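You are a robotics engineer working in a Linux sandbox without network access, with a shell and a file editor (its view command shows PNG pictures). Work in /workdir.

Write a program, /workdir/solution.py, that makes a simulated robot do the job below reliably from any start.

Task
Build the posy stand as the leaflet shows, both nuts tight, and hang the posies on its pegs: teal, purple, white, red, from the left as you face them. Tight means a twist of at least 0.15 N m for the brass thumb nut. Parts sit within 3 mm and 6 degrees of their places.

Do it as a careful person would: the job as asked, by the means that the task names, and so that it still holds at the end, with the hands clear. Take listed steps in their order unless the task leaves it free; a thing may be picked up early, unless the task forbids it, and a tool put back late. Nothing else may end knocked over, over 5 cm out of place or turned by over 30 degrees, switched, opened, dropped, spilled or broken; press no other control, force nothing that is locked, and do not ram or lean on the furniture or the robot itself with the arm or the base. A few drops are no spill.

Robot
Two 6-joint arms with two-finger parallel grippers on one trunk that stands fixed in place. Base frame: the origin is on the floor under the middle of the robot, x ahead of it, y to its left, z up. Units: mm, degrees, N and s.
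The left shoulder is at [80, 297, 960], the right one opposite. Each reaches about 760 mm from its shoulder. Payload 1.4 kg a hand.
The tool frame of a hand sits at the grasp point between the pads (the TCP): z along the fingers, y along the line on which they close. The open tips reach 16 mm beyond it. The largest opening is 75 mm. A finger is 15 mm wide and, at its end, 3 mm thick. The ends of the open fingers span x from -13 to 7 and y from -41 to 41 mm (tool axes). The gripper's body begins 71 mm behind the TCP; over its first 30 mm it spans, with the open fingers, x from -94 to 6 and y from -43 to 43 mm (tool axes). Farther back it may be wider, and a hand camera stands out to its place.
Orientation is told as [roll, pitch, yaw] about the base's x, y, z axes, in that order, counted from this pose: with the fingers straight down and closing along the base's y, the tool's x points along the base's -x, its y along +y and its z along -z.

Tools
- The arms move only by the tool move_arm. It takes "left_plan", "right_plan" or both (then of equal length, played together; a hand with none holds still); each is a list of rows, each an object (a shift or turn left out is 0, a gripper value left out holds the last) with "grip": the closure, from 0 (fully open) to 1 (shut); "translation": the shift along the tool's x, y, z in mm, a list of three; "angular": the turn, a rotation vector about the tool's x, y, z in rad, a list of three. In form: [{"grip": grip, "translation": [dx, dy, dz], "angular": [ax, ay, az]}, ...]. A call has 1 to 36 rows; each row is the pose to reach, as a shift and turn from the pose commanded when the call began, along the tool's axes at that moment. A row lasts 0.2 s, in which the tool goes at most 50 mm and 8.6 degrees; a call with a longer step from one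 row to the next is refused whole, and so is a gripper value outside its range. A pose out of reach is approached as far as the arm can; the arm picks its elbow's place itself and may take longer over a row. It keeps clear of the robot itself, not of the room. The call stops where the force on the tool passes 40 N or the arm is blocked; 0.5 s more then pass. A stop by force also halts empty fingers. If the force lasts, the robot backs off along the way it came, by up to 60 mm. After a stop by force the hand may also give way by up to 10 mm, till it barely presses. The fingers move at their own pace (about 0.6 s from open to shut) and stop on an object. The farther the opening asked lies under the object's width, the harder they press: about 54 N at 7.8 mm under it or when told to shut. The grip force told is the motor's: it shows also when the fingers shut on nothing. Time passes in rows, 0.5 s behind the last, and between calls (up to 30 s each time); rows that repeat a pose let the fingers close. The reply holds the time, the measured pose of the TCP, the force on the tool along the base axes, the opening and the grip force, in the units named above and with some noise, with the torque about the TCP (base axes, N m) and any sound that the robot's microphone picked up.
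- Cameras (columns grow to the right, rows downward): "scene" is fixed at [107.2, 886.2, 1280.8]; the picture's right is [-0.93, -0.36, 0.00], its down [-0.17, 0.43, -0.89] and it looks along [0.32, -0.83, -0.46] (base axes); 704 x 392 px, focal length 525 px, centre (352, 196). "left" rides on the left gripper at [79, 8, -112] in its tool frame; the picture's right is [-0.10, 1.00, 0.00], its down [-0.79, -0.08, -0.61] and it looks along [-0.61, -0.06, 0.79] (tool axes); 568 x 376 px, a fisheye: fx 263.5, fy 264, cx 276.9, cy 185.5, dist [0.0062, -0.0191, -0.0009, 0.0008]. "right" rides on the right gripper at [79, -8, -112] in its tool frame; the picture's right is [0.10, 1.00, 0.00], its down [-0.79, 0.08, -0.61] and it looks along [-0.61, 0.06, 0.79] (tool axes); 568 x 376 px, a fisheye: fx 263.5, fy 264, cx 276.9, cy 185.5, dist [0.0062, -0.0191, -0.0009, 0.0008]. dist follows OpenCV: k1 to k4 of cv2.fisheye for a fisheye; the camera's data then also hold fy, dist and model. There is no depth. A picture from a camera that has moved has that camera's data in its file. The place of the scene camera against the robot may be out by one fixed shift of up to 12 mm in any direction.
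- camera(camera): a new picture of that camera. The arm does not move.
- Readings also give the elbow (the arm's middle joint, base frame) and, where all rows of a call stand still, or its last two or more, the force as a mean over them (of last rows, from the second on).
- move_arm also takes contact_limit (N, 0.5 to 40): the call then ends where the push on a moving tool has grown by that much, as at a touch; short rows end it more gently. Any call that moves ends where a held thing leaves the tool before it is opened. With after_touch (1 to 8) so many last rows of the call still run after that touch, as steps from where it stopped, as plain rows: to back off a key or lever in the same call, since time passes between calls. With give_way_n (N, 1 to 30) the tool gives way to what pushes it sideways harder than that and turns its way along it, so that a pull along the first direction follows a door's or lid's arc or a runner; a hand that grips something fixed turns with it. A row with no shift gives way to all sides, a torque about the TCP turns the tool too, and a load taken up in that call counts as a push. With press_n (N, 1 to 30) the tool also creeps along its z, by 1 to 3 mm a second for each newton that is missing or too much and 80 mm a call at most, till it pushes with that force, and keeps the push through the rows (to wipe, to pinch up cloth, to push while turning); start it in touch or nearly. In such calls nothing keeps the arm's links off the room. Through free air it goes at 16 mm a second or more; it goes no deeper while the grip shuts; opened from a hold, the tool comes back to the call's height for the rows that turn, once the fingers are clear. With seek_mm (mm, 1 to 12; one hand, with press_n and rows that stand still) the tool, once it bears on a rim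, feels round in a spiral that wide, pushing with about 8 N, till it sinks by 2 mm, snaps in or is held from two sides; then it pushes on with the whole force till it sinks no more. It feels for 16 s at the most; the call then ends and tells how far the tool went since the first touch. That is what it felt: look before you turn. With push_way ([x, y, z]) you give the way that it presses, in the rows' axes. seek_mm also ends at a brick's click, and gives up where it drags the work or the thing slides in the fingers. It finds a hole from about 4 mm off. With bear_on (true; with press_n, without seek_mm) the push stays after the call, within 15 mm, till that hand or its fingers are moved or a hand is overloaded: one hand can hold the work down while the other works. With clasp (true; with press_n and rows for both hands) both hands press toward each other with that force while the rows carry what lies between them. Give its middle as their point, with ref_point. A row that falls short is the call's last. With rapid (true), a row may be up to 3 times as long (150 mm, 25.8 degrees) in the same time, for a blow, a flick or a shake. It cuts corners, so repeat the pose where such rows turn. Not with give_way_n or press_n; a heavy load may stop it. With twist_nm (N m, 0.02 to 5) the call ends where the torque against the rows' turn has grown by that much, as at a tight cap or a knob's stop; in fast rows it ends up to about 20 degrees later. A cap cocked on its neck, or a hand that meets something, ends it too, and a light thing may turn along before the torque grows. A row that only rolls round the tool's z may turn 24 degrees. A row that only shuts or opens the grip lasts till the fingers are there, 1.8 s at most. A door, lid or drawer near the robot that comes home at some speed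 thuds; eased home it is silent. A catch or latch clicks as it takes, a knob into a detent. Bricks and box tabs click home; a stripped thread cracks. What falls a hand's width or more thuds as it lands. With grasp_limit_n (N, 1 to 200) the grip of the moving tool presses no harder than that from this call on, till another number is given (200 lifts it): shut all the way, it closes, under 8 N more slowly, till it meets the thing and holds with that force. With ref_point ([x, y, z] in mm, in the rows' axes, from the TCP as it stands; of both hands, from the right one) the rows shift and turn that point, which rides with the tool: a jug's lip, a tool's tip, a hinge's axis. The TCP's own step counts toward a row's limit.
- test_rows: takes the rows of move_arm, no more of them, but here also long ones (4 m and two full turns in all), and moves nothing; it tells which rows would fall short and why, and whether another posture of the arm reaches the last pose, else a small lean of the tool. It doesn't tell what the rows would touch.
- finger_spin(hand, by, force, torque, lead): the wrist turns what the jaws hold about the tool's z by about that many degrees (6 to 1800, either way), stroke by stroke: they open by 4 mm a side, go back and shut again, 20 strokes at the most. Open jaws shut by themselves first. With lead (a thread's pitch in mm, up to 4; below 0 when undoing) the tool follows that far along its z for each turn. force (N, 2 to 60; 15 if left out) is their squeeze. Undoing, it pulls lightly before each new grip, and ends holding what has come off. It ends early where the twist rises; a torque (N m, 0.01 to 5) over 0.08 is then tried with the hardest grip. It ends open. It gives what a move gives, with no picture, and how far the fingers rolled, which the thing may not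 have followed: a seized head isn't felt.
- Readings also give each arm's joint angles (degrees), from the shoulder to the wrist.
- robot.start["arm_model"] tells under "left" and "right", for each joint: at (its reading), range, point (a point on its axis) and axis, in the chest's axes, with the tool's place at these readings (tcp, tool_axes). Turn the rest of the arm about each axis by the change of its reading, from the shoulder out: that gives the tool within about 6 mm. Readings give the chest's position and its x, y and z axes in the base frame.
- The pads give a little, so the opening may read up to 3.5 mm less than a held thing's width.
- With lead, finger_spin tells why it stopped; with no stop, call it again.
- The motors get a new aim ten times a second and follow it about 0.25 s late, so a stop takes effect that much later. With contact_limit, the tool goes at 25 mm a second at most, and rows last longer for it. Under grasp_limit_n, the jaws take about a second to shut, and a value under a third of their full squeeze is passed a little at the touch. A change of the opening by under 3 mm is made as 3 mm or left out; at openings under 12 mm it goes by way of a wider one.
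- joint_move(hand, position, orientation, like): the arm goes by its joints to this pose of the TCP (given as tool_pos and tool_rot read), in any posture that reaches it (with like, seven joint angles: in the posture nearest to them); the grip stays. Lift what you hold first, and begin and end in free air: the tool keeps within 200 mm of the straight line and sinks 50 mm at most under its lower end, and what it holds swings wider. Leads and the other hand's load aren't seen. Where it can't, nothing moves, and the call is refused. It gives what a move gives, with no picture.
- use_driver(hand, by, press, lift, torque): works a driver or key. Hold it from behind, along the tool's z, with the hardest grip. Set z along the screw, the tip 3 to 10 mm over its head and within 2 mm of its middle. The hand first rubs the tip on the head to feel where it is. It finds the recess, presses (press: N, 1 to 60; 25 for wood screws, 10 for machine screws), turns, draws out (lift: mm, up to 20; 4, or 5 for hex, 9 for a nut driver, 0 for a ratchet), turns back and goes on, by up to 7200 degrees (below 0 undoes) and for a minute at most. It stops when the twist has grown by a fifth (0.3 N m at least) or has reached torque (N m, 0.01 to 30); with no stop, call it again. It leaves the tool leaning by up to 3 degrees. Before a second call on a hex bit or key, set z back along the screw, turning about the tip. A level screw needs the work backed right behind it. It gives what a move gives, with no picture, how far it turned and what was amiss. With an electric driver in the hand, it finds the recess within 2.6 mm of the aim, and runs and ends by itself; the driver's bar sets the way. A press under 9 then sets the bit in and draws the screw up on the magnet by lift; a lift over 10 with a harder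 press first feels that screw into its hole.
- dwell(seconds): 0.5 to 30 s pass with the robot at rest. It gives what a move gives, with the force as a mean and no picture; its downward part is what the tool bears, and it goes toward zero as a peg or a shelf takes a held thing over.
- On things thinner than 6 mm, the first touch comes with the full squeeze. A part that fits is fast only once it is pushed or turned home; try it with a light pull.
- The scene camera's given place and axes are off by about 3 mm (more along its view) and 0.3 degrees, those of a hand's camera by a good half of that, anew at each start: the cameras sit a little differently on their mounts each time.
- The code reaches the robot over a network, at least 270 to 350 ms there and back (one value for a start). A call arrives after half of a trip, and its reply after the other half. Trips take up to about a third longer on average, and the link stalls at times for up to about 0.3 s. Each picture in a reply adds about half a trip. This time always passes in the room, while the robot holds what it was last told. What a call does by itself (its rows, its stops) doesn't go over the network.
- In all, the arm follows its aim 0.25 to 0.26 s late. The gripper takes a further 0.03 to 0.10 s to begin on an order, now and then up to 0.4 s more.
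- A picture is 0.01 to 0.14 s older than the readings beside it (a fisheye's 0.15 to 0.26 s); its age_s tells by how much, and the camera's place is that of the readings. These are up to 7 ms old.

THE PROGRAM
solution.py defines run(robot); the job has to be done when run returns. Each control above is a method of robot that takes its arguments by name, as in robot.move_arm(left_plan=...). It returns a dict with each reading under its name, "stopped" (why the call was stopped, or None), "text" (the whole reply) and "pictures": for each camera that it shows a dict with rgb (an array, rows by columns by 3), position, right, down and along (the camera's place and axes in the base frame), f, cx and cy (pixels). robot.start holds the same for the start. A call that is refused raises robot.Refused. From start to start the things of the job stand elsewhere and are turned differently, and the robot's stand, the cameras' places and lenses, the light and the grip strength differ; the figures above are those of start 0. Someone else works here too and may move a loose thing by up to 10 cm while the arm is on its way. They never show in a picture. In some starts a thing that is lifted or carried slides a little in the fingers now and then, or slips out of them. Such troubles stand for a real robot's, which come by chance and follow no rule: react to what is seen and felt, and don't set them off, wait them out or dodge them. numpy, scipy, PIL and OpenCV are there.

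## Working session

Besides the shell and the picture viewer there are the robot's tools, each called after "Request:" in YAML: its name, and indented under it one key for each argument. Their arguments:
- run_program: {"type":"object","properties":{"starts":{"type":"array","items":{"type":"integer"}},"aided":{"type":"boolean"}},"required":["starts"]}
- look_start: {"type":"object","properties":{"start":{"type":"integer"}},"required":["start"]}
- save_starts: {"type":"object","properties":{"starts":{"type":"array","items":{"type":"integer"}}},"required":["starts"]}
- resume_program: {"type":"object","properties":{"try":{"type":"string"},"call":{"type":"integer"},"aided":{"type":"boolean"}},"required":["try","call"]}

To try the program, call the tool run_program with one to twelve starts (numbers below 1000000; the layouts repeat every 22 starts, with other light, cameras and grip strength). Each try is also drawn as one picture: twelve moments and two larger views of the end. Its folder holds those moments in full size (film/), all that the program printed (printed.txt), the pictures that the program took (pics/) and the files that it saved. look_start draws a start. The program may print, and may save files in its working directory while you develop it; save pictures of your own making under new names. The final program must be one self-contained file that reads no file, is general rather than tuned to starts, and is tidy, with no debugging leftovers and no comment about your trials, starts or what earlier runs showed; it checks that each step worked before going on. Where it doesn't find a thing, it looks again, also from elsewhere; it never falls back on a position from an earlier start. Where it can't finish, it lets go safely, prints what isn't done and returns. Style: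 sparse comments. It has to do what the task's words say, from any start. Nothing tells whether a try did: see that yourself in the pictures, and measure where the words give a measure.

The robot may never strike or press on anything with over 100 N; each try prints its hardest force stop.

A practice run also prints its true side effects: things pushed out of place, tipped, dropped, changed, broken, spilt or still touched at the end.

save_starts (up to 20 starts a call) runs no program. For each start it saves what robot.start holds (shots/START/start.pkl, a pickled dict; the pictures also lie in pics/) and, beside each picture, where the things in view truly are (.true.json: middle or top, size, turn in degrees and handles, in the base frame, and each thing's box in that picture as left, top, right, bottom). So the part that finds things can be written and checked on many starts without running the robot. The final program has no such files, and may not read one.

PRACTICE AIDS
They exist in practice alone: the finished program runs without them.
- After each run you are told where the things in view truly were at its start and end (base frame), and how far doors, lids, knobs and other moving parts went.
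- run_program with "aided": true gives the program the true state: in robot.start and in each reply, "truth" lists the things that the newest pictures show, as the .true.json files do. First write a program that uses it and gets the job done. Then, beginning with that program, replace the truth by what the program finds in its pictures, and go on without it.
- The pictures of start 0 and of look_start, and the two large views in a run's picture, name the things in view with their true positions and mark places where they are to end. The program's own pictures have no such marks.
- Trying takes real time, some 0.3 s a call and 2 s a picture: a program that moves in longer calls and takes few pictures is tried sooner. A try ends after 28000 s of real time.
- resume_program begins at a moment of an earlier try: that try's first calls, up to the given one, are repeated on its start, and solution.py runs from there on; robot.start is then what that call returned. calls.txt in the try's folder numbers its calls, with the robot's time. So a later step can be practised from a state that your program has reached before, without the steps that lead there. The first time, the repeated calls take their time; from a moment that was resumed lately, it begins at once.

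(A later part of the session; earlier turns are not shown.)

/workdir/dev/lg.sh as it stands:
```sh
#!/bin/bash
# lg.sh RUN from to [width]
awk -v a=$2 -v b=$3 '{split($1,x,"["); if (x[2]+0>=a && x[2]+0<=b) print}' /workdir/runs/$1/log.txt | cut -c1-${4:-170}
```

```bash
cd /workdir/dev; sed -n 48,98p src/g_handling.py; cat src/d_filter.py src/e_search.py
```

```text
        so_far = put.min(1) + stop
    return best


def raised(T, heights):
    """Each of the poses T at each of these heights above it."""
    return shift(z=np.array(heights, float)) @ T[..., None, :, :]


class Handler(Rig):
    """Finds, picks up and moves the parts."""

    def __init__(self, robot):
        super().__init__(robot)
        self.ground, self.goal, self.reserved, self.setbacks = None, None, [], 0

    def survey(self):
        world = self.world
        for arm in world.arms:
            self.park(arm)
            self.grip(arm, 0)
            arm.camera.local = inv(arm.chain.tool(arm.q)) @ camera_pose(self.picture(arm))
        views = [((340, 170, 1040), -20, -20, 0), ((400, 110, 1000), -35, -25, 15), ((330, 120, 930), 25, -25, -10),
                 ((400, 120, 900), -80, -10, 0), ((400, 150, 920), -20, -55, -15), ((330, 200, 890), -35, 8, 0)]
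        for arm in world.arms:
            for (x, y, z), yaw, pitch, roll in views:
                self.travel(arm, hand_pose((x, y * arm.side, z), yaw * arm.side, pitch, roll * arm.side))
                self.look(arm)
            self.park(arm)
        for part in world.parts:
            self.find(part)
        self.bound_ground()

    def bound_ground(self):
        """Keeps the work to the stretch of table on which the parts lie."""
        world = self.world
        ends = np.vstack([carry(p.pose, p.kind.cloud) for p in world.parts])
        back = carry(world.base.pose, BASE.cloud)[:, 0].max()
        self.ground = box((max(185, ends[:, 0].min()), ends[:, 1].min() - 5), (back + 10, ends[:, 1].max() + 45))
        # The leaflet leans back behind the base.
        self.walls.append(box((back + 80, world.base.pose[1, 3] - 330, 800), (1200, 1200, 1020)))

    def find(self, part):
        """Looks for a missing part wherever it is likeliest to be, and then again from another side."""
        while not part.sure:
            part.searches += 1
            if part.searches > 40:
                raise DeadEnd("can't find the " + part.name)
            if part.known and part.searches % 5:
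                spot, near = carry(part.pose, part.kind.centre), 150 + part.kind.length / 3
                before = unit(part.seen_from - spot)


# Estimation

class Filter:
    def __init__(self):
        self.x, self.P = np.zeros(0), np.zeros((0, 0))

    def add(self, deviation, mean=0.0):
        block = slice(len(self.x), len(self.x) + len(deviation))
        self.x, self.P = np.pad(self.x, (0, len(deviation))), np.pad(self.P, (0, len(deviation)))
        self.x[block], self.P[block, block] = mean, np.diag(np.square(deviation))
        return block

    def loosen(self, block, deviation, keep=1.0):
        self.x[block] *= keep
        self.P[block] *= keep
        self.P[:, block] *= keep
        root = np.diag(deviation) if np.ndim(deviation) == 1 else deviation
        self.P[block, block] += root @ root.T

    def between(self, a, b):
        """b's pose in the frame of a (None: the world), and its slope in b's frame."""
        A, slope_a = a.locate() if a else (np.eye(4), 0)
        B, slope_b = b.locate()
        return inv(A) @ B, twists(inv(B)) @ (slope_b - slope_a)

    def doubt(self, a, bodies):
        """The bodies' poses in the frame of a, and their joint covariance."""
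        poses, slopes = zip(*(self.between(a, b) for b in bodies))
        H = np.vstack(slopes)
        return poses, H @ self.P @ H.T + np.diag(np.tile(scatter(0.15, 0.05) ** 2, len(bodies)))

    def learn(self, a, b, T, info, pull):
        start = self.x.copy()
        for _ in range(2):
            now, H = self.between(a, b)
            gain = self.P @ H.T @ inv(np.eye(6) + info @ H @ self.P @ H.T)
            self.x = start + gain @ (pull + info @ (H @ (self.x - start) - nudge_of(inv(T) @ now)))
        self.P -= gain @ info @ H @ self.P
        self.P = (self.P + self.P.T) / 2


class Body:
    """A pose in the filter, riding on a parent (None: the world)."""

    def __init__(self, state, parent, local, deviation):
        self.state, self.parent, self.local = state, parent, local
        self.block = state.add(deviation)

    def locate(self):
        T, H = self.parent.locate() if self.parent else (np.eye(4), np.zeros((6, len(self.state.x))))
        T = T @ self.offset
        H[:, self.block] += twists(T)
        return T, H

    @property
    def pose(self):
        return (self.parent.pose if self.parent else np.eye(4)) @ self.offset

    @property
    def offset(self):
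        return self.local @ nudge(self.state.x[self.block])

    def reset(self, parent, local, deviation):
        self.parent, self.local = parent, local
        self.state.loosen(self.block, deviation, keep=0.0)

    def loosen(self, deviation):
        self.state.loosen(self.block, deviation)

    def rides_on(self, other):
        return self.parent is other or (isinstance(self.parent, Body) and self.parent.rides_on(other))


class Part(Body):
    """A part is known once a look has shown it, and sure once a second look agrees.

    Until then its odds tell for each of the PLACES how likely it is to lie there.
    One that has gone astray may lie on any side, or on something else.
    """
    PLACES = grid(np.arange(200, 690, 30), np.arange(-390, 460, 30), [TABLE])

    def __init__(self, state, kind, name):
        super().__init__(state, None, np.eye(4), np.ones(6))
        self.kind, self.name, self.known, self.sure, self.astray = kind, name, False, False, False
        self.odds, self.misses, self.searches = np.ones(len(self.PLACES)), 0, 0
        self.seen_from, self.lay_as = None, np.eye(4)

    def near(self, point, radius):
        return np.exp(-0.5 * (norm(self.PLACES[:, :2] - point[:2], axis=1) / radius) ** 2)

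    def lose(self):
        if self.sure:
            self.odds = 0.01 + self.near(carry(self.pose, self.kind.middle), 80)
            self.astray, self.misses, self.searches = self.kind is not BASE, 0, 0
        self.lay(self.pose, 40, 30)
        self.known = self.sure = False

    def lay(self, T, mm, degrees):
        """Starts afresh from a place on the table."""
        height, tilt = (0.8, 2.0) if self.kind is POSY else (0.15, 0.1)
        self.reset(None, lying(self.kind, T), scatter((mm, mm, height), (tilt, tilt, degrees)))
        self.known = True

    def take_up(self, T):
        if self.astray:
            self.reset(None, T, scatter(15, 10))
            self.known = True
        else:
            self.lay(T, 40, 15)


def upset(kind, T):
    return kind in (RAIL, NUT) and T[2, 2] < 0.75


def level(kind, T):
    """Maps motions about the part's centre, along the axes in which T is given, to its own frame."""
    return twists(pose(T[:3, :3].T, kind.centre))


def lying(kind, T):
    return shift(T[0, 3], T[1, 3], TABLE + kind.rest) @ spin(Z, yaw_of(T))


def camera_pose(picture):
    u, _, v = np.linalg.svd(np.array([picture["right"], picture["down"], picture["along"]]).T)
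    return pose(u @ v, picture["position"])


class Arm:
    """Where an arm truly is: its readings, corrected by the calibration in the filter."""
    STRAY, BACKLASH = scatter(0.7, 0.13), np.array([0.07, 0.015, 0.015, 0.03, 0.06, 0.06]) * DEG

    def __init__(self, state, name, side, start):
        self.state, self.name, self.side, self.chain = state, name, side, Chain((60, 300 * side, 960))
        self.offsets = state.add(np.array([2, 2, 2, 2.5, 2.5, 2.5]) * DEG, np.array([0, 1.3, 0, 0, 0, 0]) * DEG)
        self.flex = state.add(np.array([1e-3, 0.03, 0.03, 0.25, 0.3, 0.4]) * DEG,
                              np.array([0, 0.035, 0.01, 0.4, 0.6, 0.3]) * DEG)
        self.stand = state.add(scatter((7, 4, 4), (0.4, 0.7, 0.1)), scatter(0, (0, -1.3, 0)))
        self.stray, self.backlash = state.add(self.STRAY), state.add(self.BACKLASH)
        self.aim = self.reading(start)
        self.q, self.opening, self.held = self.chain.solve(self.aim)[0], start[name + "_gripper_width"], None
        self.bias, self.twist = np.zeros(6), 0.0
        self.camera = Body(state, self, np.eye(4), scatter(1.5, 0.2))

    def reading(self, reply):
        return hand_pose(reply[self.name + "_tool_pos"], *reply[self.name + "_tool_rot"][::-1])

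    def follow(self, T, driven):
        q = self.chain.solve(T)[0]
        if driven:
            for block, deviation, keep in ((self.stray, self.STRAY, np.exp(-norm(q - self.q) / 0.6 - 0.015)),
                                           (self.backlash, self.BACKLASH, 0.5)):
                self.state.loosen(block, deviation * np.sqrt(1 - keep ** 2), keep)
        self.q = q

    def frames(self, q, load=None):
        x, root = self.state.x, pose(p=self.chain.root)
        load = self.chain.weights(q.reshape(-1, 6)[-1]) if load is None else load
        angles = q + x[self.offsets] + x[self.backlash] + x[self.flex] * load
        frames = root @ nudge(x[self.stand]) @ inv(root) @ self.chain.frames(angles)
        frames[6] = frames[6] @ nudge(x[self.stray])
        return frames

    def locate(self):
        load = self.chain.weights(self.q)
        frames, H = self.frames(self.q, load), np.zeros((6, len(self.state.x)))
        H[:, self.offsets] = H[:, self.backlash] = self.chain.screws(frames)
        H[:, self.flex] = H[:, self.offsets] * load
        H[:, self.stand], H[:, self.stray] = twists(pose(p=self.chain.root)), twists(frames[6])
        return frames[6], H

    @property
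    def pose(self):
        return self.frames(self.q)[6]

    def joints(self, T):
        """The joint readings at which the tool truly is at T, and the room to the limits."""
        guess = T
        for _ in range(3):
            q = self.chain.solve(guess)[0]
            guess = self.chain.tool(q) @ inv(self.frames(q)[6]) @ T
        q, room = self.chain.solve(guess)
        return q, np.where(norm(place(self.frames(q)[6] - T), axis=-1) < 3, room, -9)

    def room(self, T):
        """A quick guess of that room."""
        x, root = self.state.x, pose(p=self.chain.root)
        return self.chain.solve(root @ inv(root @ nudge(x[self.stand])) @ T, x[self.offsets])[1]

    def pieces(self):
        """Convex clouds of points that cover the arm."""
        frames = self.frames(self.q)
        hand = [finger(s, self.opening, part) for s in (-1, 1) for part in (FINGER[:4], FINGER[3:])] + [PALM]
        ball = unit(grid(*[(-1, 0, 1)] * 3))
        return ([carry(frames[6], cloud) for cloud in hand],
                [carry(frames[int(b[0])], b[1:4] + b[4] * ball) for b in BALLS])


# Finding things afresh

CELL, AREA = 3.0, box((150, -450), (780, 520))


@lru_cache(None)
def template(kind, yaw):
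    """Weights on the table's grid: positive on the part's wood or brass, negative around it."""
    reach = int(np.abs(kind.boxes).max() / CELL) + 9
    ticks = np.arange(-reach, reach + 1) * CELL
    p = carry(spin(Z, -yaw), grid(ticks, ticks, [0]))[:, :2]
    away = np.min([box_distance(p, b[:, :2]) for b in kind.boxes], 0)
    core, band = np.min([box_distance(p, b[:, :2]) for b in kind.solids], 0) < -2, (away > 7) & (away < 19)
    if kind is POSY:
        ring = np.hypot(p[:, 0] - RING, p[:, 1])
        core = (box_distance(p, box((12, -4), (40, 4))) < 0) | (np.abs(ring - RING_RADIUS) < 2)
        band = (band & (p[:, 0] > 10)) | (ring < 6)
    return (core / core.sum() - band / band.sum()).reshape(len(ticks), -1).astype(np.float32)


def candidates(view, camera, kind, count=8):
    """Poses on the table at which the picture, seen from above, looks like the part."""
    margin = np.abs(kind.boxes).max() + 25
    xs, ys = (np.arange(lo - margin, hi + margin, CELL) for lo, hi in AREA.T)
    cells = grid(xs, ys, [TABLE + 13]).reshape(len(xs), len(ys), 3)
    points = carry(inv(camera), cells)
    red, wood = np.moveaxis(sample(np.dstack([view.rgb[..., 0], view.wood]), view.project(points)), -1, 0)
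    seen = view.shows(points) & (camera[2, 3] - TABLE > 0.35 * norm(points, axis=-1))
    if kind in (POST, RAIL) and (seen & (wood < 0.2)).any():
        pale = ramp(red / np.median(red[seen & (wood < 0.2)] + 1), 0.9, 1.4)
        wood = wood * (0.5 + 0.5 * (pale if kind is POST else 1 - pale))
    wood = np.where(seen, wood, 0.3).astype(np.float32)
    yaws = {"nut": [0], "base": range(0, 180, 4), "rail": range(0, 180, 3),
            "post": range(0, 360, 4), "posy": range(0, 360, 8)}[kind.name]
    merits = np.array([cv2.filter2D(wood, -1, template(kind, yaw)) for yaw in yaws])
    best = np.where(box_distance(cells[..., :2], AREA) < 0, merits.max(0), 0)
    for _ in range(count):
        i, j = np.unravel_index(best.argmax(), best.shape)
        if best[i, j] < 0.3:
            return
        T = shift(xs[i], ys[j], TABLE + kind.rest) @ spin(Z, yaws[merits[:, i, j].argmax()])
        yield T
        best[box_distance(carry(inv(T), cells)[..., :2], 0.6 * np.abs(kind.boxes).max((0, 1))[:2] * [[-1], [1]]) < 14] = 0


def rests(kind, astray):
    """The ways in which a part may lie, in the frame of its usual one."""
    turns = spin(Z, (0, 180) if kind in (POST, RAIL) else [0])
    if astray and kind is RAIL:
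        turns = np.vstack([turns @ spin(X, roll) for roll in (0, -90, 180)])
    if astray and kind is NUT:
        turns = np.vstack([spin(X, (0, 180)), shift(z=4) @ spin(Z, range(0, 360, 45)) @ spin(X, 90)])
    return pose(p=kind.middle) @ turns @ pose(p=-kind.middle)


def alike(kind, A, B):
    """Whether two poses show the part lying the same way."""
    axes = {NUT: [2], RAIL: [0, 2]}.get(kind, [0])
    return np.all((A[:3, axes] * B[:3, axes]).sum(0) > 0.85)


def merit(view, kind, edge):
    """How surely a fit shows this kind of part: it must be near, and match all along and, unless burnt out, in hue."""
    if not edge or edge.weight.sum() < 18:
        return 0.0
    uv = view.project(carry(edge.pose, kind.core)[None])
    r, g, b = np.median(sample(view.rgb, uv)[0], 0)
    hue, far = (r - g) / max(r - b, 1), norm(carry(edge.pose, kind.centre)) - 450 - kind.length
    off_hue = max(hue - kind.hues[1], (kind.hues[0] - hue) * (sample(view.burnt, uv).mean() < 0.3), 0)
    return min(edge.match, edge.weakest + 0.3, edge.firm + 0.35, edge.share) - 2 * off_hue - max(far, 0) / 500


def tones(view, T, points, others=()):
    points = carry(T, points)
    seen = view.shows(points)
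    for other, U in others:
        seen &= ~crosses(carry(inv(U), points), place(inv(U)), other.solids[0], 1)
    return sample(view.rgb, view.project(points[None]))[0][seen] if seen.mean() > 0.6 else None


def label_side(view, T, others):
    """+1 where the base's -y face bears the label, -1 where the other does, 0 where it can't be told."""
    eye = place(inv(T))
    side = -np.sign(eye[1])
    middle, ends = (tones(view, T, grid(xs, [-45 * side], (12, 15, 18)), others)
                    for xs in (np.arange(-36, 37, 4), (-110, -100, -90, -80, 80, 90, 100, 110)))
    if middle is None or ends is None or abs(eye[1]) - 45 < 0.3 * norm(eye):
        return 0
    contrast = np.percentile(middle[:, 2], 70) / np.percentile(ends[:, 2], 70)
    return side if contrast > 1.8 else -side if contrast < 1.4 else 0


def posy_colour(view, T):
    rgb = tones(view, T, grid(np.arange(-62, -22, 2), np.arange(-12, 13, 2), [6]))
    if rgb is None:
        return None
    r, g, b = rgb.T + 8
    shares = {"red": np.mean((r > 1.7 * g) & (g < 1.25 * b)), "purple": np.mean((b > 1.25 * g) & (r > 0.98 * g)),
              "teal": np.mean((g > 1.18 * r) & (b > 1.12 * r) & (b < 1.15 * g))}
    colour = max(shares, key=shares.get)
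    if shares[colour] > 0.25:
        return colour
    return "white" if shares[colour] < 0.15 and g.std() > 0.15 * g.mean() and np.mean(r > 1.25 * b) < 0.25 else None


class World:
    """The arms and the parts, kept up to date from pictures."""

    def __init__(self, start):
        self.state, self.rng = Filter(), np.random.default_rng(0)
        self.left, self.right = self.arms = [Arm(self.state, *a, start) for a in (("left", 1), ("right", -1))]
        self.base, self.rail = Part(self.state, BASE, "base"), Part(self.state, RAIL, "rail")
        self.posts = [Part(self.state, POST, "post") for _ in range(2)]
        self.nuts = [Part(self.state, NUT, "nut") for _ in range(2)]
        self.posies = [Part(self.state, POSY, colour) for colour in COLOURS]
        self.parts = [self.base, self.rail] + self.posts + self.posies + self.nuts

    def other(self, arm):
        return self.right if arm is self.left else self.left

    def view(self, arm, picture):
        view, to_camera = View(picture), inv(arm.camera.pose)
        for owner in self.arms:
            hand, rest = owner.pieces()
            for cloud in hand + (rest[-6:-4] if owner is arm else rest):
                view.block(carry(to_camera, cloud))
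        return view

    def around(self, arm, parts):
        to_camera = inv(arm.camera.pose)
        return [(p.kind, to_camera @ p.pose) for p in self.parts if p.known and p not in parts]

    def accept(self, arm, part, edge):
        # Errors of the models and the lens limit what one picture can tell.
        floor = np.diag(scatter(0.08 + 4e-4 * norm(place(edge.pose)), 0.06) ** 2)
        soften = inv(np.eye(6) + edge.info @ floor)
        self.state.learn(arm.camera, part, edge.pose, soften @ edge.info, soften @ edge.pull)

    def measure(self, view, arm, parts, strict=False):
        """For each part: True where it is seen, False where it should show but doesn't, else None."""
        poses, prior = self.state.doubt(arm.camera, parts)
        edges = fit(view, [(p.kind, T) for p, T in zip(parts, poses)], prior, self.around(arm, parts), self.rng)
        shown = {p: e for p, e in zip(parts, edges) if e and e.weight.sum() > 8}
        agreed = sum(e.weight.sum() * (e.match - 0.65) for e in shown.values()) > 0
        seen = dict.fromkeys(parts)
        for part, edge in shown.items():
            part.edge = edge
            good = merit(view, part.kind, edge) > 0.78 if strict else agreed and edge.good
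            seen[part] = True if good else False if edge.share > 0.5 else None
            if good:
                self.accept(arm, part, edge)
        return seen

    def recognise(self, view, camera, kind, T, astray, around):
        """Fits each way in which the part may lie at T. Gives the best fit, its merit and its lead over the others."""
        ray = place(camera) - carry(T, kind.centre)
        ray, starts = ray / ray[2], T @ rests(kind, astray)
        spread = np.diag(scatter((6, 6, 8), (2, 2, 4)))
        if astray:
            spread = np.c_[np.diag(scatter((5, 5, 4), (10, 10, 12) if kind.length < 200 else (4, 4, 4))), np.r_[8 * ray, 0, 0, 0]]
            if self.base.known and box_distance(carry(inv(self.base.pose), carry(T, kind.centre) + BASE_TOP * ray)[:2],
                                                BASE.solids[0][:, :2]) < kind.length / 3:
                starts = np.vstack([pose(p=height * ray) @ starts for height in (0, BASE_TOP / 2, BASE_TOP)])
        roots = [level(kind, start) @ spread for start in starts]
        fits = [fit(view, [(kind, inv(camera) @ start)], root @ root.T, around, self.rng)[0] for start, root in zip(starts, roots)]
        best = max(fits, key=partial(merit, view, kind))
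        rivals = [e.match for e in fits if best and e and not alike(kind, e.pose, best.pose)]
        return best, merit(view, kind, best), best and best.match - max(rivals, default=0)

    def search(self, view, arm, parts):
        """Looks for these parts of one kind, and takes up or makes sure of those that it finds."""
        kind, wanted, camera = parts[0].kind, list(parts), arm.camera.pose
        astray, bar = any(p.astray for p in parts), 0.78 - min(0.1, 0.004 * max(p.searches for p in parts))
        view = view.without([(k, U) for k, U in self.around(arm, parts) if k.length >= kind.length])
        for T in candidates(view, camera, kind):
            around = [(k, U) for k, U in self.around(arm, wanted) if not (astray and k is BASE)]
            best, worth, lead = self.recognise(view, camera, kind, T, astray, around)
            side = worth > bar and (label_side(view, best.pose, around) if kind is BASE else 1)
            if side < 0:
                best, = fit(view, [(kind, best.pose @ spin(Z, 180))], np.diag(scatter(0.6, 0.3) ** 2), around, self.rng)
            if not side or not best:
                continue
            T, colour = camera @ best.pose, kind is POSY and posy_colour(view, best.pose)
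            centre = carry(T, kind.centre)
            there = [p for p in self.parts if p.kind is kind and p.known and norm(carry(p.pose, kind.centre) - centre) < 18]
            for part in there or [p for p in wanted if not p.known]:
                if part in wanted and (kind is not POSY or colour == part.name):
                    if not there or not alike(kind, T, part.pose):
                        part.take_up(T)
                        part.seen_from = place(camera)
                        self.accept(arm, part, best)
                    part.sure = lead > 0.04 and unit(part.seen_from - centre) @ unit(place(camera) - centre) < 0.975
                    wanted.remove(part)
                    break
            if not wanted:
                return

    def observe(self, view, arm):
        """Updates all known parts and looks for the others. Gives the outcome for each."""
        known = [p for p in self.parts if p.known and (self.base.known or not p.rides_on(self.base))]
        seen = self.measure(view, arm, known) if known else {}
        for part in [p for p in known if seen[p] is False]:
            seen.update(self.measure(view, arm, [part], not any(seen.values())))
            if seen[part] is False and not part.sure:
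                part.lose()
                del seen[part]
        if any(seen.values()) or False not in seen.values():
            for kind in (RAIL, BASE, POST, POSY, NUT):
                missing = [p for p in self.parts if p.kind is kind and not p.sure]
                if missing:
                    self.search(view, arm, missing)
            for part in [p for p in self.parts if not p.known]:
                part.odds *= 1 - 0.8 * self.coverage(view, arm)
        return seen

    def coverage(self, view, arm):
        """How well the picture shows each place on the table and its surroundings."""
        camera = arm.camera.pose
        around = Part.PLACES[:, None] + grid((-55, 0, 55), (-55, 0, 55), [0])
        rays = place(camera) - Part.PLACES
        return (view.shows(carry(inv(camera), around)).all(1) * ramp(unit(rays)[:, 2], 0.45, 0.8)
                * ramp(norm(rays, axis=1), 520, 380))
```

```bash
cd /workdir/dev; cat src/c_vision.py; cat launch.sh build.py; cat harness.py 2>/dev/null || ls
```

```text
# Pictures

def sample(image, uv):
    flat = uv.reshape(len(uv), -1, 2).astype(np.float32)
    values = cv2.remap(image, flat, None, cv2.INTER_LINEAR, borderMode=cv2.BORDER_REPLICATE)
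    return values.reshape(uv.shape[:-1] + image.shape[2:])


def ramp(value, low, high):
    return np.clip((value - low) / (high - low), 0, 1)


def warmth(rgb):
    return (rgb[..., 0] - rgb[..., 2]) / (rgb[..., 0] + rgb[..., 2] + 20)


def yellowness(rgb):
    r, g, b = np.moveaxis(rgb, -1, 0)
    return (g - b - np.maximum(r - g, 3 * (g - r))) / (r + b + 20)


def woodiness(rgb):
    """Sunlight warms the table a little, so bright things must be warmer, or yellower, to count as wood or brass."""
    return np.maximum(ramp(warmth(rgb) - 0.06 * ramp(rgb[..., 0], 90, 170), 0.03, 0.12),
                      ramp(yellowness(rgb), 0.025, 0.065)).astype(np.float32)


def balanced(rgb):
    """Makes the table grey, and gives brass that glares its yellow back."""
    tones = cv2.blur(rgb, (5, 5))[::4, ::4].reshape(-1, 3)
    tones = tones[(tones.min(1) > 70) & (tones.max(1) < 240)]
    tints, cast = np.log(tones / tones.mean(1, keepdims=True)), np.zeros(3)
    for radius in (0.2, 0.1, 0.05, 0.04):
        near = norm(tints - cast, axis=1) < radius
        if near.sum() > 50:
            cast = np.median(tints[near], 0)
    glare = ramp(rgb[..., :2].min(-1), 235, 252)
    return (rgb / np.exp(cast) * (1 - glare[..., None] * [0, 0, 0.35])).astype(np.float32)


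class View:
    """One fisheye picture, with the distance at which the robot itself blocks each pixel."""

    def __init__(self, picture):
        self.focal = np.array([picture["f"], picture["fy"]])
        self.centre, self.dist = np.array([picture["cx"], picture["cy"]]), picture["dist"]
        self.rgb = cv2.GaussianBlur(balanced(picture["rgb"].astype(np.float32)), (0, 0), 0.5)
        self.wood, self.burnt = woodiness(self.rgb), np.float32(picture["rgb"][..., 0] > 245)
        self.size = np.array(self.wood.shape[::-1])
        rows, columns = np.indices(self.wood.shape)
        inside = np.hypot(columns - self.centre[0], rows - self.centre[1]) < 1.05 * self.focal[0]
        inside[:4] = inside[-4:] = inside[:, :4] = inside[:, -4:] = False
        self.free = np.where(inside, 1e4, 0).astype(np.float32)

    def project(self, points):
        r = np.maximum(np.hypot(points[..., 0], points[..., 1]), 1e-9)
        angle = np.arctan2(r, points[..., 2])
        bent = angle * np.polyval(np.r_[self.dist[::-1], 1], np.minimum(angle, 1.5) ** 2)
        return points[..., :2] * (bent / r)[..., None] * self.focal + self.centre

    def cover(self, points, margin):
        ahead, mask = points[points[:, 2] > 0], np.zeros(self.free.shape, np.uint8)
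        if len(ahead) > 2:
            hull = cv2.convexHull(np.int32(self.project(ahead).round()))
            cv2.fillConvexPoly(mask, hull, 1)
            cv2.polylines(mask, [hull], True, 1, 2 * margin + 1)
        return mask > 0

    def block(self, points):
        np.minimum(self.free, norm(points, axis=1).min(), out=self.free, where=self.cover(points, 3))

    def without(self, things):
        """A copy in which these things aren't wood any more; on the base, what is paler than it is."""
        view, red = copy(self), self.rgb[..., 0]
        view.wood = self.wood.copy()
        for kind, T in things:
            for mask in (self.cover(carry(T, lattice(b)), 1) for b in kind.boxes):
                if mask.any():
                    view.wood[mask] = ramp(red[mask] / np.median(red[mask] + 1), 1.25, 1.6) if kind is BASE else 0.3
        return view

    def shows(self, points):
        pixel = np.clip(self.project(points).round().astype(int), 0, self.size - 1)
        return norm(points, axis=-1) < self.free[pixel[..., 1], pixel[..., 0]]

    def edges(self, uv, normal, sort, reach):
        """Offset along each inward normal to the likeliest edge of its sort, and that edge's quality."""
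        t, side = np.arange(-reach - 2, reach + 2.01, 0.5), normal[:, None, ::-1] * [-1, 1]
        line = uv[:, None] + t[:, None] * normal[:, None]
        rgb = sum(sample(self.rgb, line + k * side) for k in (-1, 0, 1)) / 3
        light, t = rgb.mean(2), t[4:-4]
        level = light.mean(1, keepdims=True) + 20

        def rise(a, k):
            return a[:, 4 + k:a.shape[1] - 4 + k] - a[:, 4 - k:a.shape[1] - 4 - k]

        tint = rgb[..., 0] - rgb[..., 2]
        step = np.hypot(rise(light, 1), 1.5 * rise(tint, 1)) / level
        warmer = np.maximum(rise(warmth(rgb), 3), 0.5 * rise(tint, 3) / level)
        gate = np.choose(sort[:, None], [0.15 + ramp(warmer, 0, 0.08), 0.6, 0.05 + ramp(-rise(light, 3) / level, 0, 0.15)])
        peak = np.zeros(step.shape, bool)
        peak[:, 1:-1] = (step[:, 1:-1] >= step[:, :-2]) & (step[:, 1:-1] > step[:, 2:])
        quality = ramp(step, 0, 0.08) * gate * peak
        merit = quality * (0.6 + np.minimum(step, 0.3)) * np.exp(-0.5 * (t / (0.8 * reach)) ** 2)
        row, i = np.arange(len(uv)), np.clip(merit.argmax(1), 1, len(t) - 2)
        a, b, c = step[row, i - 1], step[row, i], step[row, i + 1]
        return t[i] + np.clip(0.25 * (a - c) / np.minimum(a - 2 * b + c, -1e-9), -0.5, 0.5), quality[row, i]


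def trace(view, kind, T, others):
    """The visible edge points of a part at the pose T in the camera's frame."""
    outline = Outline(place(inv(T)))
    kind.draw(outline)
    local, steps, inward, sort = outline.result()
    points = carry(T, local)
    seen = view.shows(points)
    for other, U in others:
        back = inv(U)
        start, eye = carry(back, points), place(back)
        for bounds in other.solids:
            seen &= ~crosses(start, eye, bounds, 0.7)
            sort[(sort == RIM) & crosses(start, 5 * start - 4 * eye, bounds, 1.5)] = CREASE
    if seen.sum() < 8:
        return None
    local, points, uv = local[seen], points[seen], view.project(points[seen])
    slope = np.stack([view.project(points + 0.01 * axis) - uv for axis in T[:3, :3].T], 2) / 0.01
    tangent = np.einsum("nij,nj->ni", slope, steps[seen])
    normal = unit(tangent[:, ::-1] * [1, -1])
    normal *= np.where(np.einsum("ni,nij,nj->n", normal, slope, inward[seen]) < 0, -1, 1)[:, None]
    motion = np.concatenate([slope, np.cross(local[:, None], slope)], 2)
    return SimpleNamespace(pose=T, uv=uv, normal=normal, sort=sort[seen], motion=motion, share=seen.mean(), local=local,
                           across=np.einsum("ni,nij->nj", normal, motion),
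                           weight=np.minimum(norm(tangent, axis=1) / 2.5, 1))


def rough_fit(view, edges, roots, rng, count=900):
    """Anneals a swarm drawn from the prior toward the rims of wood and brass. Gives its best member."""
    uv, normal, weight, sort = (np.concatenate([getattr(e, n) for e in edges]) for n in ("uv", "normal", "weight", "sort"))
    motion = np.concatenate([e.motion @ root for e, root in zip(edges, roots)])
    doubt = norm(np.einsum("ni,nij->nj", normal, motion), axis=1)
    chosen = rng.permutation(np.flatnonzero((sort == RIM) & (norm(motion, axis=(1, 2)) > 1.5)))[:260]
    if len(chosen) < 8:
        return np.zeros(motion.shape[2])
    uv, normal, weight = uv[chosen], normal[chosen], weight[chosen] / weight[chosen].sum()
    modes = np.linalg.svd(motion[chosen].reshape(2 * len(uv), -1), full_matrices=False)[2][:8].T
    motion, size = (motion[chosen] @ modes).reshape(2 * len(uv), -1), modes.shape[1]
    best, spread = np.zeros((1, size)), 1.2 * np.eye(size)
    for width in (10, 7, 5, 3.5, 2.5, 1.7, 1.2, 1):
        if width > 1.2 * np.percentile(doubt[chosen], 90):
            continue
        wood = cv2.GaussianBlur(view.wood, (0, 0), 0.7 * width)
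        swarm = best[rng.integers(len(best), size=count)] + rng.standard_normal((count, size)) @ spread.T
        swarm[:len(best)] = best
        at = uv + (swarm @ motion.T).reshape(count, -1, 2)
        merit = (sample(wood, at + width * normal) - sample(wood, at - width * normal)) @ weight
        best = swarm[np.argsort(0.003 * (swarm ** 2).sum(1) - merit)[:25]]
        spread = np.linalg.cholesky(inv(motion.T @ motion / len(uv) / (0.7 * width) ** 2 + 4 * np.eye(size)))
    return modes @ best[0]


def weigh(edge, error, scale):
    """What the edge points tell of a pose, allowing for a common swelling of the rim by blur."""
    A = np.c_[edge.across, edge.sort == RIM]
    w = edge.weight * edge.quality / (1 + (error / scale) ** 2) ** 2 / 0.5 ** 2
    info, pull = (A.T * w) @ A, (A.T * w) @ edge.offset
    swell = info[:6, 6] / (info[6, 6] + 1 / 0.25 ** 2)
    return info[:6, :6] - np.outer(swell, info[6, :6]), pull[:6] - swell * pull[6]


def judge(edge, error):
    """The share of the edges that match: in all, for the least confirmed motion, and on the weakest stretch."""
    hit = (np.abs(error) < 1.2) * ramp(edge.quality, 0.2, 0.5)
    w = edge.weight * np.where(edge.sort == CREASE, 0.3, 1)
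    A = edge.across * scatter(1.5, 1.5)
    every, matched = (A.T * w) @ A + 3 * np.eye(6), (A.T * w * hit) @ A + 3 * np.eye(6)
    stretch = np.int32(edge.local[:, 0] / 30 + 6.5)
    return (hit @ w / w.sum(), np.linalg.eigvals(inv(every) @ matched).real.min(),
            np.min((np.bincount(stretch, w * hit) + 1) / (np.bincount(stretch, w) + 1)))


def fit(view, items, prior, others, rng):
    """Fits the edges of several parts together, each a kind and a pose, under their joint prior."""
    def traces(d):
        posed = [(kind, T @ nudge(step)) for (kind, T), step in zip(items, d)]
        return [trace(view, *item, others + posed[:i] + posed[i + 1:]) for i, item in enumerate(posed)]

    count, root, firmness = len(items), np.linalg.cholesky(prior), inv(prior)
    d, reaches = np.zeros((count, 6)), (3, 2.5, 2, 2)
    edges, roots = traces(d), root.reshape(count, 6, -1)
    doubt = max([np.percentile(norm(e.across @ r, axis=1), 90) for e, r in zip(edges, roots) if e], default=0)
    if doubt > 1.5:
        d = roots @ rough_fit(view, [e for e in edges if e], [r for e, r in zip(edges, roots) if e], rng)
    for reach in (6, 4) * int(doubt > 3) + reaches:
        edges, step = traces(d), np.zeros((count, 6))
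        for e in filter(None, edges):
            e.offset, e.quality = view.edges(e.uv, e.normal, e.sort, reach)
        for scale in (0.6 * reach, 0.45 * reach, 0.35 * reach):
            info, pull = firmness.copy(), -firmness @ d.ravel()
            for i, e in enumerate(edges):
                if e:
                    e.info, e.pull = weigh(e, e.offset - e.across @ step[i], scale)
                    info[6 * i:6 * i + 6, 6 * i:6 * i + 6] += e.info
                    pull[6 * i:6 * i + 6] += e.pull
            step = np.linalg.solve(info, pull).reshape(count, 6)
        d = d + step
    for e, last in zip(edges, step):
        if e:
            e.match, e.firm, e.weakest = judge(e, e.offset - e.across @ last)
            e.good = e.match > (0.6 if e.firm > 0.3 else 0.72)
    return edges
#!/bin/bash
# launch.sh "args of go"
cd /workdir/dev; python3 build.py; mkdir -p frozen; cp posy.py harness.py dv.py frozen/; rm -rf frozen/__pycache__
cat > /workdir/solution.py <<X
import sys; sys.path.insert(0,'/workdir/dev/frozen')
from harness import *
def run(robot): ${2:-go}(robot$1)
X
import glob,sys
def source(): return ''.join(open(f).read() for f in sorted(glob.glob('/workdir/dev/src/[a-z]_*.py')))
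def load():
    import types
    open('/workdir/dev/posy.py','w').write(source())
if __name__=='__main__':
    load()
    if len(sys.argv)>1: open('/workdir/solution.py','w').write(source())
import sys,os,time,pickle,traceback
import functools
os.environ['OPENBLAS_NUM_THREADS']='1'
import posy
from dv import *
import dv
class Spy:
    def __init__(s,robot,n=0):
        s.r=robot; s.n=n; s.start=robot.start; s.Refused=robot.Refused; s.t=robot.start['t']; s.f=open('log.txt','a'); s.truth=[]
    def log(s,*a): print(f'[{s.n} {s.t:.0f}]',*a,file=s.f,flush=True)
    def __getattr__(s,name):
        def f(**k):
            s.n+=1; r=getattr(s.r,name)(**k); s.t=r.get('t',s.t); s.last=r
            if r.get('truth'): s.truth=r['truth']
            if r.get('stopped'): s.log('STOPPED',r['stopped'])
            if 'sound' in r.get('text','') or 'heard' in r.get('text',''): s.log('SOUND',[l for l in r['text'].split('\n') if 'sound' in l or 'heard' in l])
            return r
        return f
S=None; J=None; MOT=[]; SB=[]
def log(*a): S.log(*a)
def say(*a): print(f'[{S.n} {S.t:.0f}]',*a,flush=True); S.log(*a)
def short(T): return str(np.r_[place(T),Rotation.from_matrix((T@spin(Y,180))[:3,:3]).as_euler('xyz',degrees=True)].round(1))
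def instrument():
    R=posy.Rig; look=R.look; play=R.play
    def look2(self,arm):
        was=[(p.known,p.sure) for p in self.world.parts]; t=time.process_time(); before=pickle.dumps(self.world)
        view,seen=look(self,arm); pic=S.last['pictures'][arm.name]
        os.makedirs('looks',exist_ok=True)
        pickle.dump((before,arm.name,{k:v for k,v in pic.items() if k!='rgb'},cv2.imencode('.png',pic['rgb'])[1]),open(f'looks/{S.n}.pkl','wb'))
        if S.last.get('truth'): json.dump(S.last['truth'],open(f'looks/{S.n}.json','w'))
        log('look',arm.name,' '.join(f"{p.name}{'+' if r else '!'}"+(f'{p.edge.match:.2f}/{p.edge.firm:.2f}' if getattr(p,'edge',0) else '') for p,r in seen.items() if r is not None),f'{time.process_time()-t:.1f}s')
        for p,(k,s) in zip(self.world.parts,was):
            if (p.known,p.sure)!=(k,s):
                c=carry(p.pose,p.kind.middle); tr=[x for x in S.last.get('truth') or [] if (p.name+' posy' if p.kind is POSY else p.name) in x['name']]
                tr=min(tr,key=lambda x:norm(x['centre']-c),default=None)
                (say if p.astray else log)('  ',p.name,'sure' if p.sure else 'known' if p.known else 'DROPPED',c.round(),'yaw %.0f tilt %.0f'%(yaw_of(p.pose),np.arccos(np.clip(p.pose[2,2],-1,1))/DEG),'| true',tr and (tr['centre'],tr['yaw'],tr['tilt']))
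        return view,seen
    def play2(self,arm,path,grips=None,**o):
        q0=arm.q.copy(); c0=self.command(arm)
        try: play(self,arm,path,grips,**o)
        finally:
            MOT.append((S.n,arm.name,q0,c0,np.array(path),arm.q.copy(),arm.held and arm.held.name))
            log('  play',arm.name,len(path),short(arm.pose),'lag',((self.command(arm)-arm.q)/DEG).round(2),'F',S.last.get(arm.name+'_contact_force'),'T',arm.twist,'w',arm.opening)
    R.look=look2; R.play=play2
    for cls in (posy.Handler,posy.Job):
        for name,f in list(vars(cls).items()):
            if callable(f) and name not in ('__init__','tightness','graspable','move','spots','in_the_way','make_way','post_costs','lying_parts','walls_and','stud','options','carry_to','post_options','posy_costs','posy_options','nut_options','rail_options','sweep','loose','coming','accessible','next_step','pinch','seize','fetch','make_ready','find','work','empty_hands','sees','unsettle','unfinished','withdraw','mount','let_go','plan') and not isinstance(f,staticmethod):
                def wrap_(f,name):
                    @functools.wraps(f)
                    def g(self,*a,**k):
                        log('>',name,*[x.name if hasattr(x,'name') else x for x in a if hasattr(x,'name') or isinstance(x,(int,float,str))])
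                        try: return f(self,*a,**k)
                        except posy.Setback as e:
                            if not hasattr(e,'told'):
                                e.told=1; say('SETBACK in',name,':',e); SB.append(str(e))
                                if SB.count(str(e))>(6 if 'slipped' in str(e) else 4): raise posy.DeadEnd('dev limit')
                            raise
                    return g
                setattr(cls,name,wrap_(f,name))
def mark(job,tag,quiet=False,**extra):
    r=job.robot; job.robot=None
    pickle.dump((S.n,job,extra),open(f'state_{tag}.pkl','wb')); job.robot=r; quiet or say('MARK',tag)
def begin(robot,state=None):
    global S,J
    instrument(); AFTER()
    if state:
        n,job,extra=pickle.load(open('/workdir/runs/'+state+'.pkl','rb')); S=Spy(robot,n); job.robot=S; job.extra=extra; upgrade(job)
    else: S=Spy(robot); job=posy.Job(S)
    J=job; return job
def end():
    pickle.dump(MOT,open('motion.pkl','wb')); say('END cpu',round(time.process_time()))
def truth(*names):
    return [(t['name'].split()[-1],t['centre'],t['yaw'],t['tilt']) for t in S.truth if any(n in t['name'] for n in names) and t['centre'][2]>(752 if 'base' in t['name'] else 770)]

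def upgrade(job):
    for k,v in dict(setbacks=0,complete=False,turned={n:0 for n in job.world.nuts}).items(): vars(job).setdefault(k,v)
    for a in job.world.arms:
        if not hasattr(a,'backlash'): a.backlash=a.state.add(a.BACKLASH)
    for p in job.world.parts:
        for k,v in dict(astray=False,misses=0,sure=p.known,searches=0,seen_from=None,lay_as=np.eye(4)).items(): vars(p).setdefault(k,v)
def NEAR(job):
    return [(p.name,carry(p.pose,p.kind.cloud).min(0)) for p in job.world.parts if p.sure and not p.astray]
class Until(Exception): pass
def go(robot,state=None,until=None):
    job=begin(robot,state); ns=job.next_step; names=[]
    def next_step():
        step=type(job).next_step(job); name=step[0].__name__
        del job.next_step; mark(job,f'{S.n}',quiet=True); job.next_step=next_step
        log('STEP',name,*[getattr(x,'name',x) for x in step[1:]])
        if name==until: raise Until
        return step
    job.next_step=next_step
    try: job.work(); say('DONE'); job.withdraw()
    except DeadEnd as e: say('FAILED',e,job.unfinished()); job.withdraw()
    except Until: pass
    finally: end()

def inject(p,most,seed):
    """dev only: let the carried part go early in its first travel"""
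    rng=np.random.default_rng(seed); left=[most]; count={}
    play=posy.Rig.play; seize=posy.Handler.seize
    def seize2(self,arm,part,G): count[arm.name]=0; return seize(self,arm,part,G)
    def play3(self,arm,path,grips=None,**o):
        if arm.held and not grips:
            count[arm.name]=count.get(arm.name,9)+1
            if count[arm.name]==2 and len(path)>14 and left[0]>0 and rng.random()<p.get(arm.held.kind.name,0):
                left[0]-=1; k=int(rng.integers(5,min(len(path)-6,30))); part=arm.held
                play(self,arm,path[:k+2],[1.0]*k+[0.45]*2,grasp_limit_n=200); say('INJECT',part.name,'at',place(arm.pose).round())
                self.grip(arm,0)
                if arm.opening<part.kind.width-6:
                    arm.held=None; part.lose(); raise posy.Setback('the %s slipped out'%part.name)
                path=path[k+2:]
        return play(self,arm,path,grips,**o)
    posy.Rig.play=play3; posy.Handler.seize=seize2
def drops(robot,state=None,until=None,p=dict(post=.4,rail=.5,nut=.5,posy=.35),most=7,seed=None):
    import zlib
    global AFTER
    AFTER=lambda: inject(p,most,zlib.crc32(str(robot.start['left_tool_pos']).encode()+robot.start['pictures']['scene']['rgb'].tobytes()) if seed is None else seed)
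    go(robot,state,until)
AFTER=lambda:None

def trials(robot,state,methods,N=8):
    rng=np.random.default_rng(0)
    def insert(self,arm,above,point,watchers,within=1.0,press=0.0):
        part=arm.held; self.unsettle(); self.check_hold(arm,*watchers); res={m:[] for m in methods}
        for k in range(N):
            err=pose(p=np.r_[rng.normal(0,0.4,2),0])
            for m in methods:
                way=carry(spin(Z,yaw_of(self.world.base.pose)+45+90*k),X)
                def at(off,lean,h): T=above(h); return err@pose(p=off*way)@about(carry(T,point),np.cross(Z,way),lean)@T
                try:
                    press,rad,turns,depth=m
                    self.align(arm,lambda:at(0,0,4.5),point,watchers,1.3); x0=(carry(part.pose,point)-carry(above(0),point))
                    if not rad: self.carry_to(arm,at(0,0,-depth),3,press)
                    else:
                        T=at(0,0,-depth)@inv(part.offset); push=(carry(above(0),point),-press*Z)
                        n=6*turns; s_=np.arange(n+1)/n; off=carry(spin(Z,60*np.arange(n+1)),X)*(rad*np.minimum(1-s_,6*s_))[:,None]
                        q=self.reach(arm,pose(p=off)@T); q=q+self.lead(arm,q[-1],push)
                        c=self.command(arm)
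                        self.play(arm,np.vstack([np.linspace(c,q[0],6)[1:],q[1:],q[-1:]]))
                except Setback as e: say('skip',e); continue
                F=S.last.get(arm.name+'_contact_force'); self.unsettle(2); self.check_hold(arm,*watchers)
                d=(carry(part.pose,point)-carry(above(0),point)); res[m].append(float(round(d[2],1))); log('TRIAL',m,k,x0.round(1),d.round(1),F,[(t['centre'],t['yaw'],t['tilt']) for t in S.truth if 'stand base' in t['name']])
                self.line(arm,arm.pose,shake=1.0)
                self.carry_to(arm,above(9),2,shake=1); self.unsettle(3); self.sees(part,arm,*watchers)
        for m in methods: say(m,res[m])
        raise Until
    posy.Job.insert=insert
    go(robot,state)

def replay(robot,run,look,call,cuts):
    """plays a logged path in pieces, with scene pictures"""
    import looks
    job=begin(robot); job.world=looks.load(run,look)[0]
    M=pickle.load(open(f'/workdir/runs/{run}/motion.pkl','rb')); n,name,q0,c0,path,q1,held=[m for m in M if m[0]==call][0]
    arm=getattr(job.world,name); arm.aim=arm.chain.tool(c0); at=0
    def show(k):
        r=robot.camera(camera='scene'); print(k,[(t['centre'],t['yaw'],t['tilt']) for t in r['truth'] if 'stand base' in t['name'] or 'rail' in t['name']])
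        cv2.imwrite(f'rp_{k:02d}.png',r['pictures']['scene']['rgb'][:,:,::-1])
    show(0)
    for k in cuts:
        job.play(arm,path[at:k]); at=k; print(S.last['stopped'],S.last['text']); show(k)

def resync(robot,run,look,call):
    import looks
    job=begin(robot); job.world=looks.load(run,look)[0]
    M=pickle.load(open(f'/workdir/runs/{run}/motion.pkl','rb')); n,name,q0,c0,path,q1,held=[m for m in M if m[0]==call][0]
    arm=getattr(job.world,name); arm.aim=arm.chain.tool(c0)
    rows=lambda p:[{"translation": d[:3].tolist(), "angular": d[3:].tolist()} for d in nudge_of(inv(arm.aim) @ arm.chain.tool(p))]
    r=robot.test_rows(right_plan=rows(path[:36])); print({k:v for k,v in r.items() if k!='truth'})
    job.play(arm,path[:36]); r=S.last; print({k:v for k,v in r.items() if k not in('text','truth') and 'left' not in k})
    try:
        r=robot.joint_move(hand='right',position=r['right_tool_pos'],orientation=r['right_tool_rot'],like=r['right_joint angles']); print(r['text']); arm.aim=arm.reading(S.last)
    except robot.Refused as e: print('refused',e); arm.aim=arm.chain.tool(path[29])
    job.play(arm,path[28::-1]); print('lag',(job.command(arm)-arm.q)/DEG)
    job.play(arm,path[0]+posy.SHAKE); print('lag',(job.command(arm)-arm.q)/DEG)
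    r=robot.move_arm(right_plan=[{"translation":[0,0,-10]}],contact_limit=0.5); print(r['stopped'])
```

```bash
cd /workdir/runs; ls | tail -20; ls 045_start261 | head -30; sed -n 398,406p 045_start261/calls.txt | cut -c1-250; grep -c "reach" */calls.txt | grep -v ":0" | head; cd ../dev; ./lg.sh 045_start261 385 412 200
```

```text
042_start249
042_start250
042_start251
043_start243
044_start243
045_start252
045_start253
045_start254
045_start255
045_start256
045_start257
045_start258
045_start259
045_start260
045_start261
045_start266
045_start269
046_start269
047_start254
048_start254
calls.txt
film
film.png
log.txt
looks
motion.pkl
pics
printed.txt
solution.py
state_121.pkl
state_152.pkl
state_196.pkl
state_222.pkl
state_35.pkl
state_391.pkl
state_420.pkl
state_499.pkl
state_645.pkl
state_686.pkl
state_708.pkl
state_723.pkl
state_740.pkl
state_759.pkl
state_76.pkl
398 1204.0 s move_arm
399 1206.9 s move_arm
400 1208.9 s move_arm
401 1211.6 s move_arm
402 1218.7 s move_arm
403 1224.8 s move_arm
404 1226.2 s move_arm
405 1233.0 s move_arm
406 1233.3 s camera
[385 1168]   play right 4 [450.4 -70.5 983.6  -0.3 -35.2  29.8] lag [-0.   -0.07  0.45 -0.16 -1.05  2.02] F [0.5, 0.1, 0.7] T 0.24 w 21.1
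[386 1170]   play right 4 [449.8 -69.7 983.5  -0.3 -35.3  26.8] lag [-0.05  0.05  0.25  0.04 -1.06  2.03] F [0.6, -1.3, -0.1] T 0.33 w 21.1
[387 1172]   play right 4 [449.1 -69.4 983.7  -0.4 -35.2  24. ] lag [-0.1   0.17  0.12  0.06 -1.04  2.13] F [-0.3, -1.3, 0.5] T 0.32 w 21.1
[388 1173]   play right 4 [448.2 -69.1 983.7  -0.3 -35.   21. ] lag [-0.11  0.15  0.24 -0.21 -1.1   2.16] F [0.2, -0.6, -0.2] T 0.45 w 21.2
[389 1175]   play right 2 [448.4 -69.  983.7   0.5 -35.1  18.7] lag [-0.09  0.17  0.2  -0.18 -0.67  0.3 ] F [0.2, 0.0, 0.1] T 0.03 w 44.3
[390 1177]   play right 5 [ 447.4  -69.3 1008.8    0.5  -35.1   18.5] lag [-0.22  0.06  0.28 -0.38  0.23 -0.28] F [-0.5, -1.0, -0.2] T 0.03 w 44.3
[390 1177] > expect right nut
[391 1177] look right base+0.98/0.91 rail+0.89/0.85 post+0.88/0.60 post+0.90/0.60 teal+0.85/0.78 red+0.98/0.97 nut+0.97/0.93 0.5s
[391 1177] STEP start_nut nut -1
[391 1177] > start_nut nut -1
[391 1177] > free_up nut
[391 1177] > pick left nut
[392 1185]   play left 2 [ 269.   389.3 1008.8   -0.1  -10.    20.1] lag [ 0.01  0.38 -0.45  0.29 -0.02  0.01] F [-0.5, 0.3, -0.5] T 0.01 w 44.8
[394 1194]   play left 39 [ 269.7  186.9  804.7   -0.   -24.9 -112.1] lag [-0.21 -0.06 -0.03  0.21 -0.21  0.02] F [-0.1, 0.1, -0.1] T -0.01 w 44.8
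[394 1194] > confirm left nut
[395 1194] look left base!0.71/0.30 rail+0.81/0.72 post+0.99/0.97 teal+0.64/0.66 purple+0.65/0.62 white+0.71/0.71 red+0.72/0.74 nut+0.71/0.52 0.6s
[396 1197]   play left 2 [ 269.3  187.1  804.7   -0.1  -24.8 -112.1] lag [-0.2  -0.05 -0.05  0.22 -0.21  0.03] F [0.9, -0.2, 0.7] T -0.03 w 44.8
[397 1200]   play left 12 [ 269.6  185.2  787.8   -0.1  -25.  -111.5] lag [ 0.06 -0.07 -0.02  0.22 -0.1   0.32] F [0.2, 0.3, -0.3] T -0.01 w 44.8
[398 1204]   play left 14 [ 269.4  185.   759.9   -0.1  -25.2 -111.9] lag [-0.05 -0.17  0.04  0.02  0.13 -0.16] F [-0.1, 0.0, 0.0] T 0.02 w 44.8
[399 1207]   play left 10 [ 268.4  185.8  759.7   -0.2  -24.8 -111.8] lag [ 0.1  -0.04 -0.26  0.2  -0.2   0.03] F [-2.6, -0.2, 0.4] T -0.01 w 44.8
[400 1209]   play left 2 [ 269.5  185.1  760.    -0.   -24.8 -111.9] lag [ 0.16 -0.04 -0.12  0.25 -0.19  0.07] F [0.1, -0.4, 0.1] T 0.0 w 22.1
[401 1212]   play left 9 [ 267.9  185.4  804.2   -0.4  -24.8 -111.9] lag [ 0.16 -0.26 -0.13 -0.09 -0.17 -0.06] F [0.4, 1.0, -1.2] T 0.0 w 22.1
[402 1219] STOPPED stopped in row 25 (left hand): the held thing left the tool; the commanded pose is now the measured one
[402 1219] SOUND ['heard: thud']
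[402 1219]   play left 79 [313.5 142.8 954.8 -21.3 -25.2 -65.7] lag [0. 0. 0. 0. 0. 0.] F [-2.0, 1.1, -1.6] T -0.01 w 0.0
[402 1219] SETBACK in start_nut : the nut slipped out
[402 1219] > review
[402 1219] > expect rail post post nut
[402 1219] > inspect
[403 1225]   play right 25 [ 268.3 -389.1 1010.4   -0.1  -10.4  -20. ] lag [-0.33  0.49  0.06 -0.25  0.19 -0.21] F [0.7, 0.9, 0.6] T 0.0 w 44.3
[404 1226]   play left 2 [313.7 143.2 954.8 -21.3 -25.2 -65.6] lag [-0.09 -0.01  0.01  0.01 -0.    0.01] F [-0.1, 0.1, -0.3] T 0.01 w 0.0
[405 1233]   play left 27 [407.1  37.  999.6  -1.  -62.3 -31.4] lag [ 0.14  0.12  0.29 -0.78 -0.   -0.39] F [-1.0, -0.4, 0.3] T -0.03 w 0.0
[406 1233] look left rail+0.89/0.58 post+1.00/0.99 teal+0.77/0.74 nut+0.96/0.94 2.9s
[406 1233] > inspect
[407 1238]   play left 2 [406.1  36.1 999.8  -1.3 -62.5 -31.3] lag [ 0.14  0.12  0.29 -0.78 -0.   -0.39] F [0.7, 0.2, -0.3] T 0.0 w 0.0
[408 1244]   play left 24 [433.4 272.1 915.6   0.8 -63.3  13.4] lag [ 0.16  0.02 -0.11 -0.14 -0.17 -0.32] F [0.7, -0.4, 0.2] T 0.02 w 0.0
[409 1244] look left base+1.00/1.00 rail+0.94/0.83 post+0.92/0.81 4.0s
[409 1244] > inspect
[410 1250]   play left 2 [433.5 271.1 915.4   0.6 -63.4  13.6] lag [ 0.16 -0.   -0.09 -0.14 -0.16 -0.32] F [-0.5, 0.4, 0.5] T 0.0 w 0.0
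[411 1256]   play left 25 [320.4 170.5 881.7 -12.7   8.6  34.8] lag [ 0.29  0.17 -0.07 -0.05 -0.29 -0.13] F [-0.9, 0.3, 0.3] T -0.02 w 0.0
[412 1256] look left base+0.64/0.40 rail+0.96/0.90 post+0.99/0.95 teal+0.62/0.66 purple+0.95/0.91 white+1.00/1.00 red+0.87/0.77 1.3s
[412 1256]    nut known [217. 193. 732.] yaw 0 tilt 4 | true ([230.0, 192.0, 747.0], 50.0, 180)
[412 1256] > inspect
```

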